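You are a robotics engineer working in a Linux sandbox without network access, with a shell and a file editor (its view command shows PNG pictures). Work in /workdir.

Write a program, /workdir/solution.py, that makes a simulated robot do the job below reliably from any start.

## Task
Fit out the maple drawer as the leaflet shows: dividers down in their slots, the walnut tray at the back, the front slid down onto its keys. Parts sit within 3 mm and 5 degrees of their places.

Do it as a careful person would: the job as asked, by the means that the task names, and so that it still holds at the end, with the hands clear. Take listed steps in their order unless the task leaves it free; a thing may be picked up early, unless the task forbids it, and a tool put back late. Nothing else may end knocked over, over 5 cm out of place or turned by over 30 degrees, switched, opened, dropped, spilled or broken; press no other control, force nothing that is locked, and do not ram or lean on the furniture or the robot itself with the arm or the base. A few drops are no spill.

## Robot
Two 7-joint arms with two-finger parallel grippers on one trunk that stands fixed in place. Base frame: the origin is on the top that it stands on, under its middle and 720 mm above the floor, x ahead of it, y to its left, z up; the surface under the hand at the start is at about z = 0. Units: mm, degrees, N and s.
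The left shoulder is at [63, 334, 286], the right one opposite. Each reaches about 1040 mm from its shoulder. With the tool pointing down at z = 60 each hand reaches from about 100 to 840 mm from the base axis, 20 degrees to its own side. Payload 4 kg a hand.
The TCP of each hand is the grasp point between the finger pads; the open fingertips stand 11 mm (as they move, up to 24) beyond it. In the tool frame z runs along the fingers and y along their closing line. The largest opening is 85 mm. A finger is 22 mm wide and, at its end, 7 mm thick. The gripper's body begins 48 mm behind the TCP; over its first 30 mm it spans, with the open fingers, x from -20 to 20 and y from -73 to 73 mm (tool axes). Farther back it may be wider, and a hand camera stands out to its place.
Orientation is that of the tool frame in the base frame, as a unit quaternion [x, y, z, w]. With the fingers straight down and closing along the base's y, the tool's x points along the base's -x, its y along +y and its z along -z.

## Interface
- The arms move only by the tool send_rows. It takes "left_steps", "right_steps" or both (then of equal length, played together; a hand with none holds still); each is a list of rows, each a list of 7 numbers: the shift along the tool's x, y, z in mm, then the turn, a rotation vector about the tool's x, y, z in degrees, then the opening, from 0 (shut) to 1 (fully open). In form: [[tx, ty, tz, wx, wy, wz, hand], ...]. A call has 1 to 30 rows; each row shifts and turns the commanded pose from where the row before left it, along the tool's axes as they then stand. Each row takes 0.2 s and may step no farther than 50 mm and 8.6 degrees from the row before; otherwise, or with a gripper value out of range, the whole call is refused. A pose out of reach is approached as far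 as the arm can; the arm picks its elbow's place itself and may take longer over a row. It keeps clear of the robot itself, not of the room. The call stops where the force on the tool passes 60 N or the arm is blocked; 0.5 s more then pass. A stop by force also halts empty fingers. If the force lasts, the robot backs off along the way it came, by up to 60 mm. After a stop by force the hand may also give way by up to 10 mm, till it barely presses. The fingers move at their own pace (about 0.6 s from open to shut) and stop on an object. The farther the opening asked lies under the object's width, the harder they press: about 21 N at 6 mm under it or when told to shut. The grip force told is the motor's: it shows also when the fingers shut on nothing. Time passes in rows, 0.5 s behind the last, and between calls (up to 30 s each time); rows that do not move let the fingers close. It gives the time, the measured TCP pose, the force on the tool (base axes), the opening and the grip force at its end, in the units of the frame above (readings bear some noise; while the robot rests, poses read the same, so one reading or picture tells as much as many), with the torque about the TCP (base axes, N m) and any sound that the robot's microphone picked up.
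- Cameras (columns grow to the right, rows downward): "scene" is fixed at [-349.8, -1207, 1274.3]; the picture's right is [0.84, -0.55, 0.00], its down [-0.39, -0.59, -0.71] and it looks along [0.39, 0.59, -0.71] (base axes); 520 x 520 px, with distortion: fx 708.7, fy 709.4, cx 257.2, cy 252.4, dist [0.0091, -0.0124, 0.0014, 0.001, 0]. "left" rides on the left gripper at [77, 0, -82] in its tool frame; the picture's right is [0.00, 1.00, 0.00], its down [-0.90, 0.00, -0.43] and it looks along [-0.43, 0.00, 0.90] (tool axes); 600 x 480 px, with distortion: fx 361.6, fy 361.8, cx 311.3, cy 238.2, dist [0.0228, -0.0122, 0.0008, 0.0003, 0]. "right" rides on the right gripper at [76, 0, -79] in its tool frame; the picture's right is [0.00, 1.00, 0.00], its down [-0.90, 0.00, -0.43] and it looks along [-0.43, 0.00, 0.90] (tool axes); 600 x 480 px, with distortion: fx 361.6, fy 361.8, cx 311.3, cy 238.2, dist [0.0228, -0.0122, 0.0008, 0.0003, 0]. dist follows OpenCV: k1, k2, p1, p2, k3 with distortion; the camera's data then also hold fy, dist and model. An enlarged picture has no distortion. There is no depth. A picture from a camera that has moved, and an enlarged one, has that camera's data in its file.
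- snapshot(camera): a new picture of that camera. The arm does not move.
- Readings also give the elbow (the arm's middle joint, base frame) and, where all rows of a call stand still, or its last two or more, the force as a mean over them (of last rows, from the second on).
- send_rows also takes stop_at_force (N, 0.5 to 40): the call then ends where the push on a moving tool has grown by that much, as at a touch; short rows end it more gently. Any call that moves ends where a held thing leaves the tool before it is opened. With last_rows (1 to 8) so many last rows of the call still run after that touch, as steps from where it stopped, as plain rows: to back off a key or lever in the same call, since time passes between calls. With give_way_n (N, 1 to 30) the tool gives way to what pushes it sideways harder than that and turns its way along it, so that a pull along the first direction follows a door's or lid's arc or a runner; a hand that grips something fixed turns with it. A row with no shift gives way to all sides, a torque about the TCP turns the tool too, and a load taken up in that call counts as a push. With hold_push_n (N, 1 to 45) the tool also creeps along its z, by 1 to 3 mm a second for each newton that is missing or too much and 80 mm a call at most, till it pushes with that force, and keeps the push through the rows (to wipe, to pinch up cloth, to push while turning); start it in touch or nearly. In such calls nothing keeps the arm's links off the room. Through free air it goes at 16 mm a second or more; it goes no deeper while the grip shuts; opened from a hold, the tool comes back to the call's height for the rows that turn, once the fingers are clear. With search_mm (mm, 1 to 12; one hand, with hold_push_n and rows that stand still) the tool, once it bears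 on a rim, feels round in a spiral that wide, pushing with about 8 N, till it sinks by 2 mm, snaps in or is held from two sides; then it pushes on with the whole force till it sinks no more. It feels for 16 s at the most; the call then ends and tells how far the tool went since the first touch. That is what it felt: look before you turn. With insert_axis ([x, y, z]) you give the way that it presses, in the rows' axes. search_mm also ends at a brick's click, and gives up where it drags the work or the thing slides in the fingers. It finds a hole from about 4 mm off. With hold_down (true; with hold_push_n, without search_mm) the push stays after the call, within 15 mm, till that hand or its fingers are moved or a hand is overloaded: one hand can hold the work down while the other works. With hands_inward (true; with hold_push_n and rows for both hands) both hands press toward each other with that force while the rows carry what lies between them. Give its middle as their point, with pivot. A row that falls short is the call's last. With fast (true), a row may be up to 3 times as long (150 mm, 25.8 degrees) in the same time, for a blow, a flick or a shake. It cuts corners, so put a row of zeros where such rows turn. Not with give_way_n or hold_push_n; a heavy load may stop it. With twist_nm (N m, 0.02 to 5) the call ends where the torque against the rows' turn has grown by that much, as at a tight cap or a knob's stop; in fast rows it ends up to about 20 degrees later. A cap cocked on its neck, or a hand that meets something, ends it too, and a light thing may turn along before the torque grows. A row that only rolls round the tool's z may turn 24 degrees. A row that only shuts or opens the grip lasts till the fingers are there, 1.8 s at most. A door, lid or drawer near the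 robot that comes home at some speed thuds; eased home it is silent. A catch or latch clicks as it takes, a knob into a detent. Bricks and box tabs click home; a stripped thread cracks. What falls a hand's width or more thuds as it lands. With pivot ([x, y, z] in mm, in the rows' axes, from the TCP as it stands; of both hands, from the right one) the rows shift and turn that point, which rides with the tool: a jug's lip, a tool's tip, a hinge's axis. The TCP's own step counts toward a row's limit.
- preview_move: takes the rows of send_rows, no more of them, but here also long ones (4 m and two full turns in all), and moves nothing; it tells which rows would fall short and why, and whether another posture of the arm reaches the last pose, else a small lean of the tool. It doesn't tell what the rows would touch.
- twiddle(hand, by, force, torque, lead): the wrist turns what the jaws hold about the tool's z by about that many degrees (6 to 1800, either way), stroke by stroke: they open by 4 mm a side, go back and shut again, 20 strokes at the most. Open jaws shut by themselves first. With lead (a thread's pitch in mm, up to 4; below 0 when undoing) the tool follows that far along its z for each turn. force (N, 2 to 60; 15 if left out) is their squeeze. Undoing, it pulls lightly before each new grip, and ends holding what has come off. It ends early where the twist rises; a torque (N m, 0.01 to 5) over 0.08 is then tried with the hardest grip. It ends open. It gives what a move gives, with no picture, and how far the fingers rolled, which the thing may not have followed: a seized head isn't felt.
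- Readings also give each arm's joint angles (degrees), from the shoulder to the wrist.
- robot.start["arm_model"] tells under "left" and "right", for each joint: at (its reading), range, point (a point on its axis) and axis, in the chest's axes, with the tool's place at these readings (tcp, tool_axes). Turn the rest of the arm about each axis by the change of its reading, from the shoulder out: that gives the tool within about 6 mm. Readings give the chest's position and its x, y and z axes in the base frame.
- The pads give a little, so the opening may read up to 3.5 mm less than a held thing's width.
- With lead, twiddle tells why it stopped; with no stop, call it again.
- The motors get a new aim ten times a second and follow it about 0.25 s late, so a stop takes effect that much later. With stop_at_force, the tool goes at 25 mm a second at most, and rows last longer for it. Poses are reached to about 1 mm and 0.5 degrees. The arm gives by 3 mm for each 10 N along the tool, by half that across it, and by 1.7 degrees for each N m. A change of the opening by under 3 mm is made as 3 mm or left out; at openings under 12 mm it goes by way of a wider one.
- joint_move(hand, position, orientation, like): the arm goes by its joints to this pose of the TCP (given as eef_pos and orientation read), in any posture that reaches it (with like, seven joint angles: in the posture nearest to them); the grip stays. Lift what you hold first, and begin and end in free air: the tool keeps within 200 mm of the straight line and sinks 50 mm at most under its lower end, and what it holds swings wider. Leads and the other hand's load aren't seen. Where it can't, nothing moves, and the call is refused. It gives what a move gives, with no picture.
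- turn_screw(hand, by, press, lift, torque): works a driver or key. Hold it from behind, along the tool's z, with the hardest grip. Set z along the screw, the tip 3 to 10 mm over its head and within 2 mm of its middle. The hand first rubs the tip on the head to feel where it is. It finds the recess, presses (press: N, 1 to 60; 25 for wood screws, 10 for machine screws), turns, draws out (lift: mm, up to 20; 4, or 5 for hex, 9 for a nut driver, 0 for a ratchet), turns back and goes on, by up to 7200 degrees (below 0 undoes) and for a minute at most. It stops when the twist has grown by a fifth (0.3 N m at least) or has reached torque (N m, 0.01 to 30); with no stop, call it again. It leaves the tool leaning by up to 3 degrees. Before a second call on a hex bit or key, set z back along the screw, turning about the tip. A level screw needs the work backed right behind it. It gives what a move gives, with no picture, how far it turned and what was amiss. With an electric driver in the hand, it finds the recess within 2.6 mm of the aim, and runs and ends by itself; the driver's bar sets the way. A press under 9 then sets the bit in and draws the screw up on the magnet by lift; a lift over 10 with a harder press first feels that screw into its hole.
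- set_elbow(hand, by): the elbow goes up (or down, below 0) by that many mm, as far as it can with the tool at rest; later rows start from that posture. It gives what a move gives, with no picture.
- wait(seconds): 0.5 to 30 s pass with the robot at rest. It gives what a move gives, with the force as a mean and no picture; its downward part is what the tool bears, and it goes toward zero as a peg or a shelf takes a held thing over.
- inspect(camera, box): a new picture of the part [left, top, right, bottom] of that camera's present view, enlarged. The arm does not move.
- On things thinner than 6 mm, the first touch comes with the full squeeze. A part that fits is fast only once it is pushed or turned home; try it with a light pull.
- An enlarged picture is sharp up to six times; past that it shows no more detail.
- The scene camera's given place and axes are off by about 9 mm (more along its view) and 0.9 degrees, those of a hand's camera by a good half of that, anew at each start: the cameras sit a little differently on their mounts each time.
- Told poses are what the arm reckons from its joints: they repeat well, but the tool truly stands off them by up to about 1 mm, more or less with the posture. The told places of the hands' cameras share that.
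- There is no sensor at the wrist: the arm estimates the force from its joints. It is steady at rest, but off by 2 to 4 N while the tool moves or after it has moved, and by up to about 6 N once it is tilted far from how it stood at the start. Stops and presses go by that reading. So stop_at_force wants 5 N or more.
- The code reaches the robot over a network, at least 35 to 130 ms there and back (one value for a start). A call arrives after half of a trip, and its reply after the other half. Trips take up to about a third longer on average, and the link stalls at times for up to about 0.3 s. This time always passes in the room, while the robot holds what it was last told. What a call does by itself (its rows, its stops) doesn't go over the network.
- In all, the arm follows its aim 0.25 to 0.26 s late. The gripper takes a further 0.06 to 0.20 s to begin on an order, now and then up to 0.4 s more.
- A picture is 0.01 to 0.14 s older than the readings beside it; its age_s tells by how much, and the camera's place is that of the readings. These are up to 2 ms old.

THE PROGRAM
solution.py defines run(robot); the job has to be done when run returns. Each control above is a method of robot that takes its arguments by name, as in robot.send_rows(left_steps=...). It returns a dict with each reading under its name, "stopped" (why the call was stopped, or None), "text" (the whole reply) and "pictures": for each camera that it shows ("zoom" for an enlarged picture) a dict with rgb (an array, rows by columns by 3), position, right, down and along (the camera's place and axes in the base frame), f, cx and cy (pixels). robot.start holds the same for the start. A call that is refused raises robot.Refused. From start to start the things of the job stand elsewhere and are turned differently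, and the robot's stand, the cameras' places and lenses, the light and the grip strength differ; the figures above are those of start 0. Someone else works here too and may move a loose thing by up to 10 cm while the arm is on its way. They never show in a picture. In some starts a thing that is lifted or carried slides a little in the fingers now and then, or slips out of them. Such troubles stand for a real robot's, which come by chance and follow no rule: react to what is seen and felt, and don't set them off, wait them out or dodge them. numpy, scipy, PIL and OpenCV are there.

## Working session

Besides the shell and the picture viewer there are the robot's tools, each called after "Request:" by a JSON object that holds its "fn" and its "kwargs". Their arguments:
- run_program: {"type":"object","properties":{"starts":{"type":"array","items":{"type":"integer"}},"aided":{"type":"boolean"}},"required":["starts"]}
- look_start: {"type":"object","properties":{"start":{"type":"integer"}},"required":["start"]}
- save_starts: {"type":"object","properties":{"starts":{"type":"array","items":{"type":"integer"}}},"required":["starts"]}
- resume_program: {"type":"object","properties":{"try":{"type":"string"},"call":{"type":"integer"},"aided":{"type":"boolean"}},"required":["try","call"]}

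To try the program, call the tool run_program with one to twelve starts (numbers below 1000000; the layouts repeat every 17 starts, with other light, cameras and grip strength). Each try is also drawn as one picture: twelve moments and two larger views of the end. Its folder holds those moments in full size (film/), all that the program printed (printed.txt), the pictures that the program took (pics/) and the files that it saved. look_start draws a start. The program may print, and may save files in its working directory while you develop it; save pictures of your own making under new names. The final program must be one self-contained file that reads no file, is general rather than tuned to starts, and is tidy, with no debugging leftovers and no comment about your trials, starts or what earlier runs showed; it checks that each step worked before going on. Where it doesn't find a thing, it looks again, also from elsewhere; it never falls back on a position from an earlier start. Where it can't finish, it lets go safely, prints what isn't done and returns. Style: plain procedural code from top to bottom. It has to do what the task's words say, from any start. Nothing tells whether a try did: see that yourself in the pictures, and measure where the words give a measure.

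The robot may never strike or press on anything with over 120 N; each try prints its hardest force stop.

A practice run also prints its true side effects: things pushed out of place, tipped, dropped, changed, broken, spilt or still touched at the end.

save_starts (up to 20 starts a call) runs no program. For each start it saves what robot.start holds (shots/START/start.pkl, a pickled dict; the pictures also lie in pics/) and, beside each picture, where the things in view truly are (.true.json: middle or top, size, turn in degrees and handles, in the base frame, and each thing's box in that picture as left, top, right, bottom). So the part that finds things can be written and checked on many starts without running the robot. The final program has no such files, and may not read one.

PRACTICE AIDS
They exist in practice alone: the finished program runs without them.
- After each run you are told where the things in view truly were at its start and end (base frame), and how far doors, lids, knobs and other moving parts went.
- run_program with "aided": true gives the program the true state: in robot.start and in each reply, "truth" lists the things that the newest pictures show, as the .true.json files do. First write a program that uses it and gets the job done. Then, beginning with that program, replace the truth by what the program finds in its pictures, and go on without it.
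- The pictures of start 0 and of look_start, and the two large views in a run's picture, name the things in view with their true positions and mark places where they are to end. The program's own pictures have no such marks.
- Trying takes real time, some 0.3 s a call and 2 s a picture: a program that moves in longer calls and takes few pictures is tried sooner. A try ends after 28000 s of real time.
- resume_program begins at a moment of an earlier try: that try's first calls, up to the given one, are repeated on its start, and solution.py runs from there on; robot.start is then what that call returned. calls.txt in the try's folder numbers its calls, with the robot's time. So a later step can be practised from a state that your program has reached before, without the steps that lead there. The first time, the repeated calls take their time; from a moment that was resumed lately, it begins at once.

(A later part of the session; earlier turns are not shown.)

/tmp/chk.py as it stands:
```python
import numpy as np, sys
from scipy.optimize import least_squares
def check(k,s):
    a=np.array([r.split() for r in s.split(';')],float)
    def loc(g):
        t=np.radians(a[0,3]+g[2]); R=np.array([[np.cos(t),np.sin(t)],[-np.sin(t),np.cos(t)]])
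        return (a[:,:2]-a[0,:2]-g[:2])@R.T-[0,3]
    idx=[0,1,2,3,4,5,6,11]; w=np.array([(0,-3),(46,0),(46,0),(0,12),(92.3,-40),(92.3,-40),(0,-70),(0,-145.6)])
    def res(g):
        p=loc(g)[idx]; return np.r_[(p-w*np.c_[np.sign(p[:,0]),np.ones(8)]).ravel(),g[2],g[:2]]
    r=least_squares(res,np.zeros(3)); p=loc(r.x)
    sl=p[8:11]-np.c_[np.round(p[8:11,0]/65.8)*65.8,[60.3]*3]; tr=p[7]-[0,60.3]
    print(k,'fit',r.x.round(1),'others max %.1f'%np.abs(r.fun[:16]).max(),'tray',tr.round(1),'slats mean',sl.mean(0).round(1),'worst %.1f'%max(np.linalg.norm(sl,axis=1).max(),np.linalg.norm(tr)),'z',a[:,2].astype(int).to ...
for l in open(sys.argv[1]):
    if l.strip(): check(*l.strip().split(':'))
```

```bash
cd /workdir; md5sum solution.py dev/final_v10.py runs/039_start526/solution.py; echo "printed:"; cat runs/039_*/printed.txt; cat > /tmp/r39.txt <<'E'
510:385 -163 43 172;430 -172 28 -98;339 -160 28 -98;382 -178 28 172;482 -139 28 -8;299 -114 28 172;394 -97 28 172;377 -226 65 172;311 -218 67 -98;377 -226 67 -98;442 -236 67 -98;404 -22 53 172
511:375 -153 43 -87;375 -107 28 3;380 -199 28 3;390 -152 28 -87;333 -62 28 92;342 -247 28 -87;308 -156 28 -87;439 -151 65 -87;442 -217 67 -177;439 -151 67 -177;436 -85 67 -177;232 -160 53 -87
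513:393 -47 43 -94;399 -1 28 -4;392 -93 28 -4;408 -48 28 -94;363 48 28 86;349 -137 28 -95;326 -42 28 86;455 -51 65 -94;450 -117 67 176;456 -51 67 175;460 15 67 176;250 -37 53 -94
516:376 -83 43 -175;422 -81 28 -85;331 -90 28 -85;378 -98 28 -175;465 -36 28 5;280 -54 28 -175;370 -16 28 -174;383 -145 65 5;317 -151 67 -85;383 -145 67 -85;449 -138 67 -85;363 59 53 -175
518:368 -47 43 -86;368 -1 28 4;374 -93 28 4;383 -46 28 -86;325 43 28 94;338 -142 28 -86;301 -52 28 94;430 -44 65 -85;436 -109 67 -175;431 -43 67 -175;424 22 67 -175;226 -57 53 -86
520:360 -57 43 -88;361 -11 28 2;364 -103 28 2;375 -56 28 -88;319 35 28 92;326 -151 28 -88;293 -59 28 92;423 -55 65 -88;425 -121 67 -178;423 -55 67 -178;421 11 67 -178;217 -62 53 -88
521:324 -126 43 -177;370 -126 28 -87;278 -131 28 -87;325 -141 28 -177;414 -84 28 3;230 -93 28 -177;320 -59 28 -177;327 -188 65 -178;262 -191 67 -88;327 -188 67 -87;393 -185 67 -88;316 16 53 -177
522:327 -1 43 -91;331 45 28 -1;330 -47 28 -1;342 -1 28 -91;289 -92 28 -91;292 92 28 89;260 0 28 -91;391 -2 65 -91;390 -68 67 -1;392 -2 67 179;393 63 67 179;185 2 53 -91
523:388 -48 43 -169;433 -43 28 -79;343 -59 28 -79;390 -63 28 -169;472 5 28 11;290 -29 28 -169;375 18 28 11;400 -110 65 -170;335 -122 67 -79;400 -110 67 -79;465 -98 67 -79;361 92 53 -169
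524:230 35 43 -171;277 39 28 -81;186 25 28 -81;233 21 28 9;317 86 28 9;133 57 28 -171;220 101 28 9;242 -27 65 9;176 -37 67 -81;241 -27 67 -81;307 -16 67 -81;208 176 53 -171
525:409 -8 43 -93;414 38 28 -3;410 -54 28 -3;424 -9 28 -93;367 -98 28 -93;376 86 28 87;342 -5 28 -93;471 -12 65 -92;469 -77 67 178;472 -12 67 178;474 54 67 178;266 -1 53 -93
526:366 -47 43 -94;373 -1 28 -4;366 -93 28 -4;381 -48 28 -94;336 49 28 86;322 -137 28 -94;299 -42 28 86;429 -53 65 -95;424 -118 67 175;429 -52 67 175;435 13 67 175;224 -37 53 -94
E
python3 /tmp/chk.py /tmp/r39.txt; rm -f /tmp/odd.png; python3 dev/odd.py runs/039_*; echo "leftovers:"; grep -nE '#dev|\blog\(|open\(|truth|pickle|imwrite|STATE|DEV' solution.py; grep -n 'print(' solution.py; python3 -m py_compile solution.py && echo compiles; python3 -m pyflakes solution.py 2>&1 | head
```

```text
0073e9463a050d934ac46d563b3eeeaf  solution.py
0073e9463a050d934ac46d563b3eeeaf  dev/final_v10.py
0073e9463a050d934ac46d563b3eeeaf  runs/039_start526/solution.py
printed:
510 fit [-0.1 -0.1  0.2] others max 0.9 tray [-0.7  0.1] slats mean [-0.4  0.8] worst 1.3 z True
511 fit [-0.3  0.1 -0.2] others max 0.5 tray [1.3 1. ] slats mean [1.3 1. ] worst 1.7 z True
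513 fit [-0.2 -0.  -0.2] others max 0.6 tray [-0.5 -0.9] slats mean [-0.5 -0.6] worst 1.2 z True
516 fit [0.2 0.4 0.4] others max 1.0 tray [-0.9 -0.5] slats mean [-0.9 -0.9] worst 1.9 z True
518 fit [ 0.1 -0.1 -0. ] others max 0.6 tray [ 1.2 -1.3] slats mean [ 0.6 -1. ] worst 2.8 z True
520 fit [-0.3  0.2  0. ] others max 0.9 tray [0.4 0. ] slats mean [0.4 0. ] worst 0.7 z True
521 fit [-0.1  0.2  0. ] others max 0.7 tray [ 0.2 -1. ] slats mean [-0.1 -1. ] worst 1.6 z True
522 fit [0.3 0.2 0. ] others max 0.5 tray [0.1 0.4] slats mean [0.4 1.1] worst 1.5 z True
523 fit [-0.4 -0.1 -0.4] others max 0.5 tray [-0.8 -0.2] slats mean [-0.8 -0.2] worst 1.1 z True
524 fit [0.6 0.1 0. ] others max 1.0 tray [-1.6 -0.2] slats mean [-1.  -0.6] worst 1.9 z True
525 fit [-0.2  0.   0.2] others max 0.4 tray [ 1. -1.] slats mean [ 0.6 -0.3] worst 1.4 z True
526 fit [ 0.1  0.1 -0.2] others max 1.2 tray [ 1.5 -0.1] slats mean [0.8 0.2] worst 1.5 z True
039_start510 calls 414 watches 12 searches []
039_start511 calls 390 watches 12 searches []
039_start513 calls 429 watches 13 searches []
039_start516 calls 409 watches 12 searches [97]
039_start518 calls 425 watches 13 searches []
039_start520 calls 410 watches 12 searches []
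039_start521 calls 408 watches 12 searches []
039_start522 calls 437 watches 14 searches []
039_start523 calls 403 watches 12 searches []
039_start524 calls 367 watches 12 searches []
039_start525 calls 426 watches 12 searches [162]
039_start526 calls 430 watches 12 searches []
leftovers:
1606:        print(f'Stopped: {trouble}. Not fitted:', ', '.join(kind for kind, _, _ in steps_left(job)))
compiles
python3.13: No module named pyflakes
```

View /tmp/odd.png

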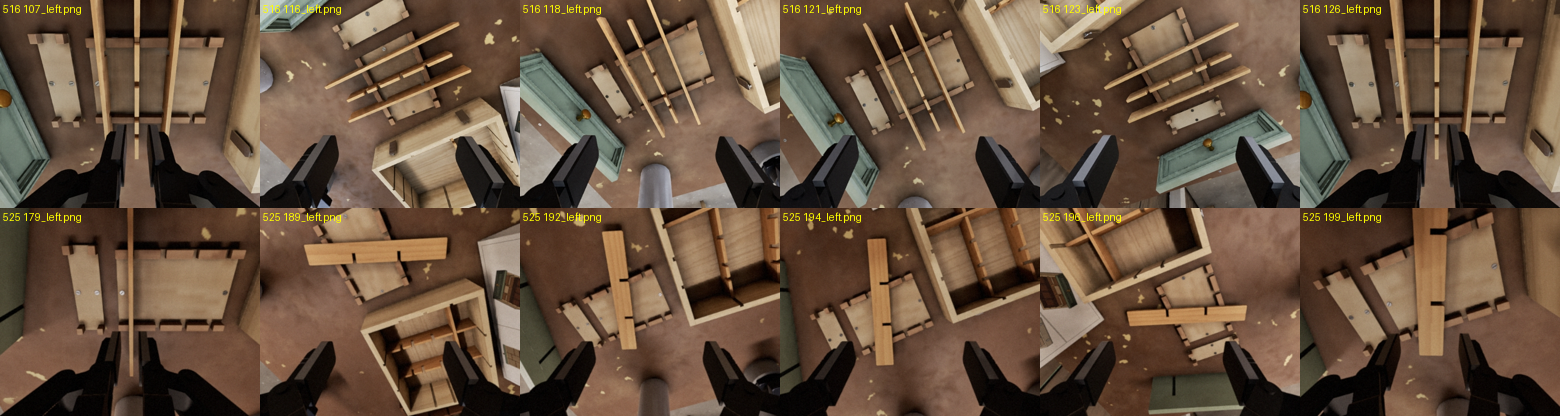

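```bash
cd /workdir && md5sum solution.py dev/final_v10.py && wc -l solution.py && python3 -m py_compile solution.py && echo compiles && grep -nE "open\(|truth|pickle|imwrite|imread|np\.load|np\.save" solution.py | head
```

```text
0073e9463a050d934ac46d563b3eeeaf  solution.py
0073e9463a050d934ac46d563b3eeeaf  dev/final_v10.py
1611 solution.py
compiles
```

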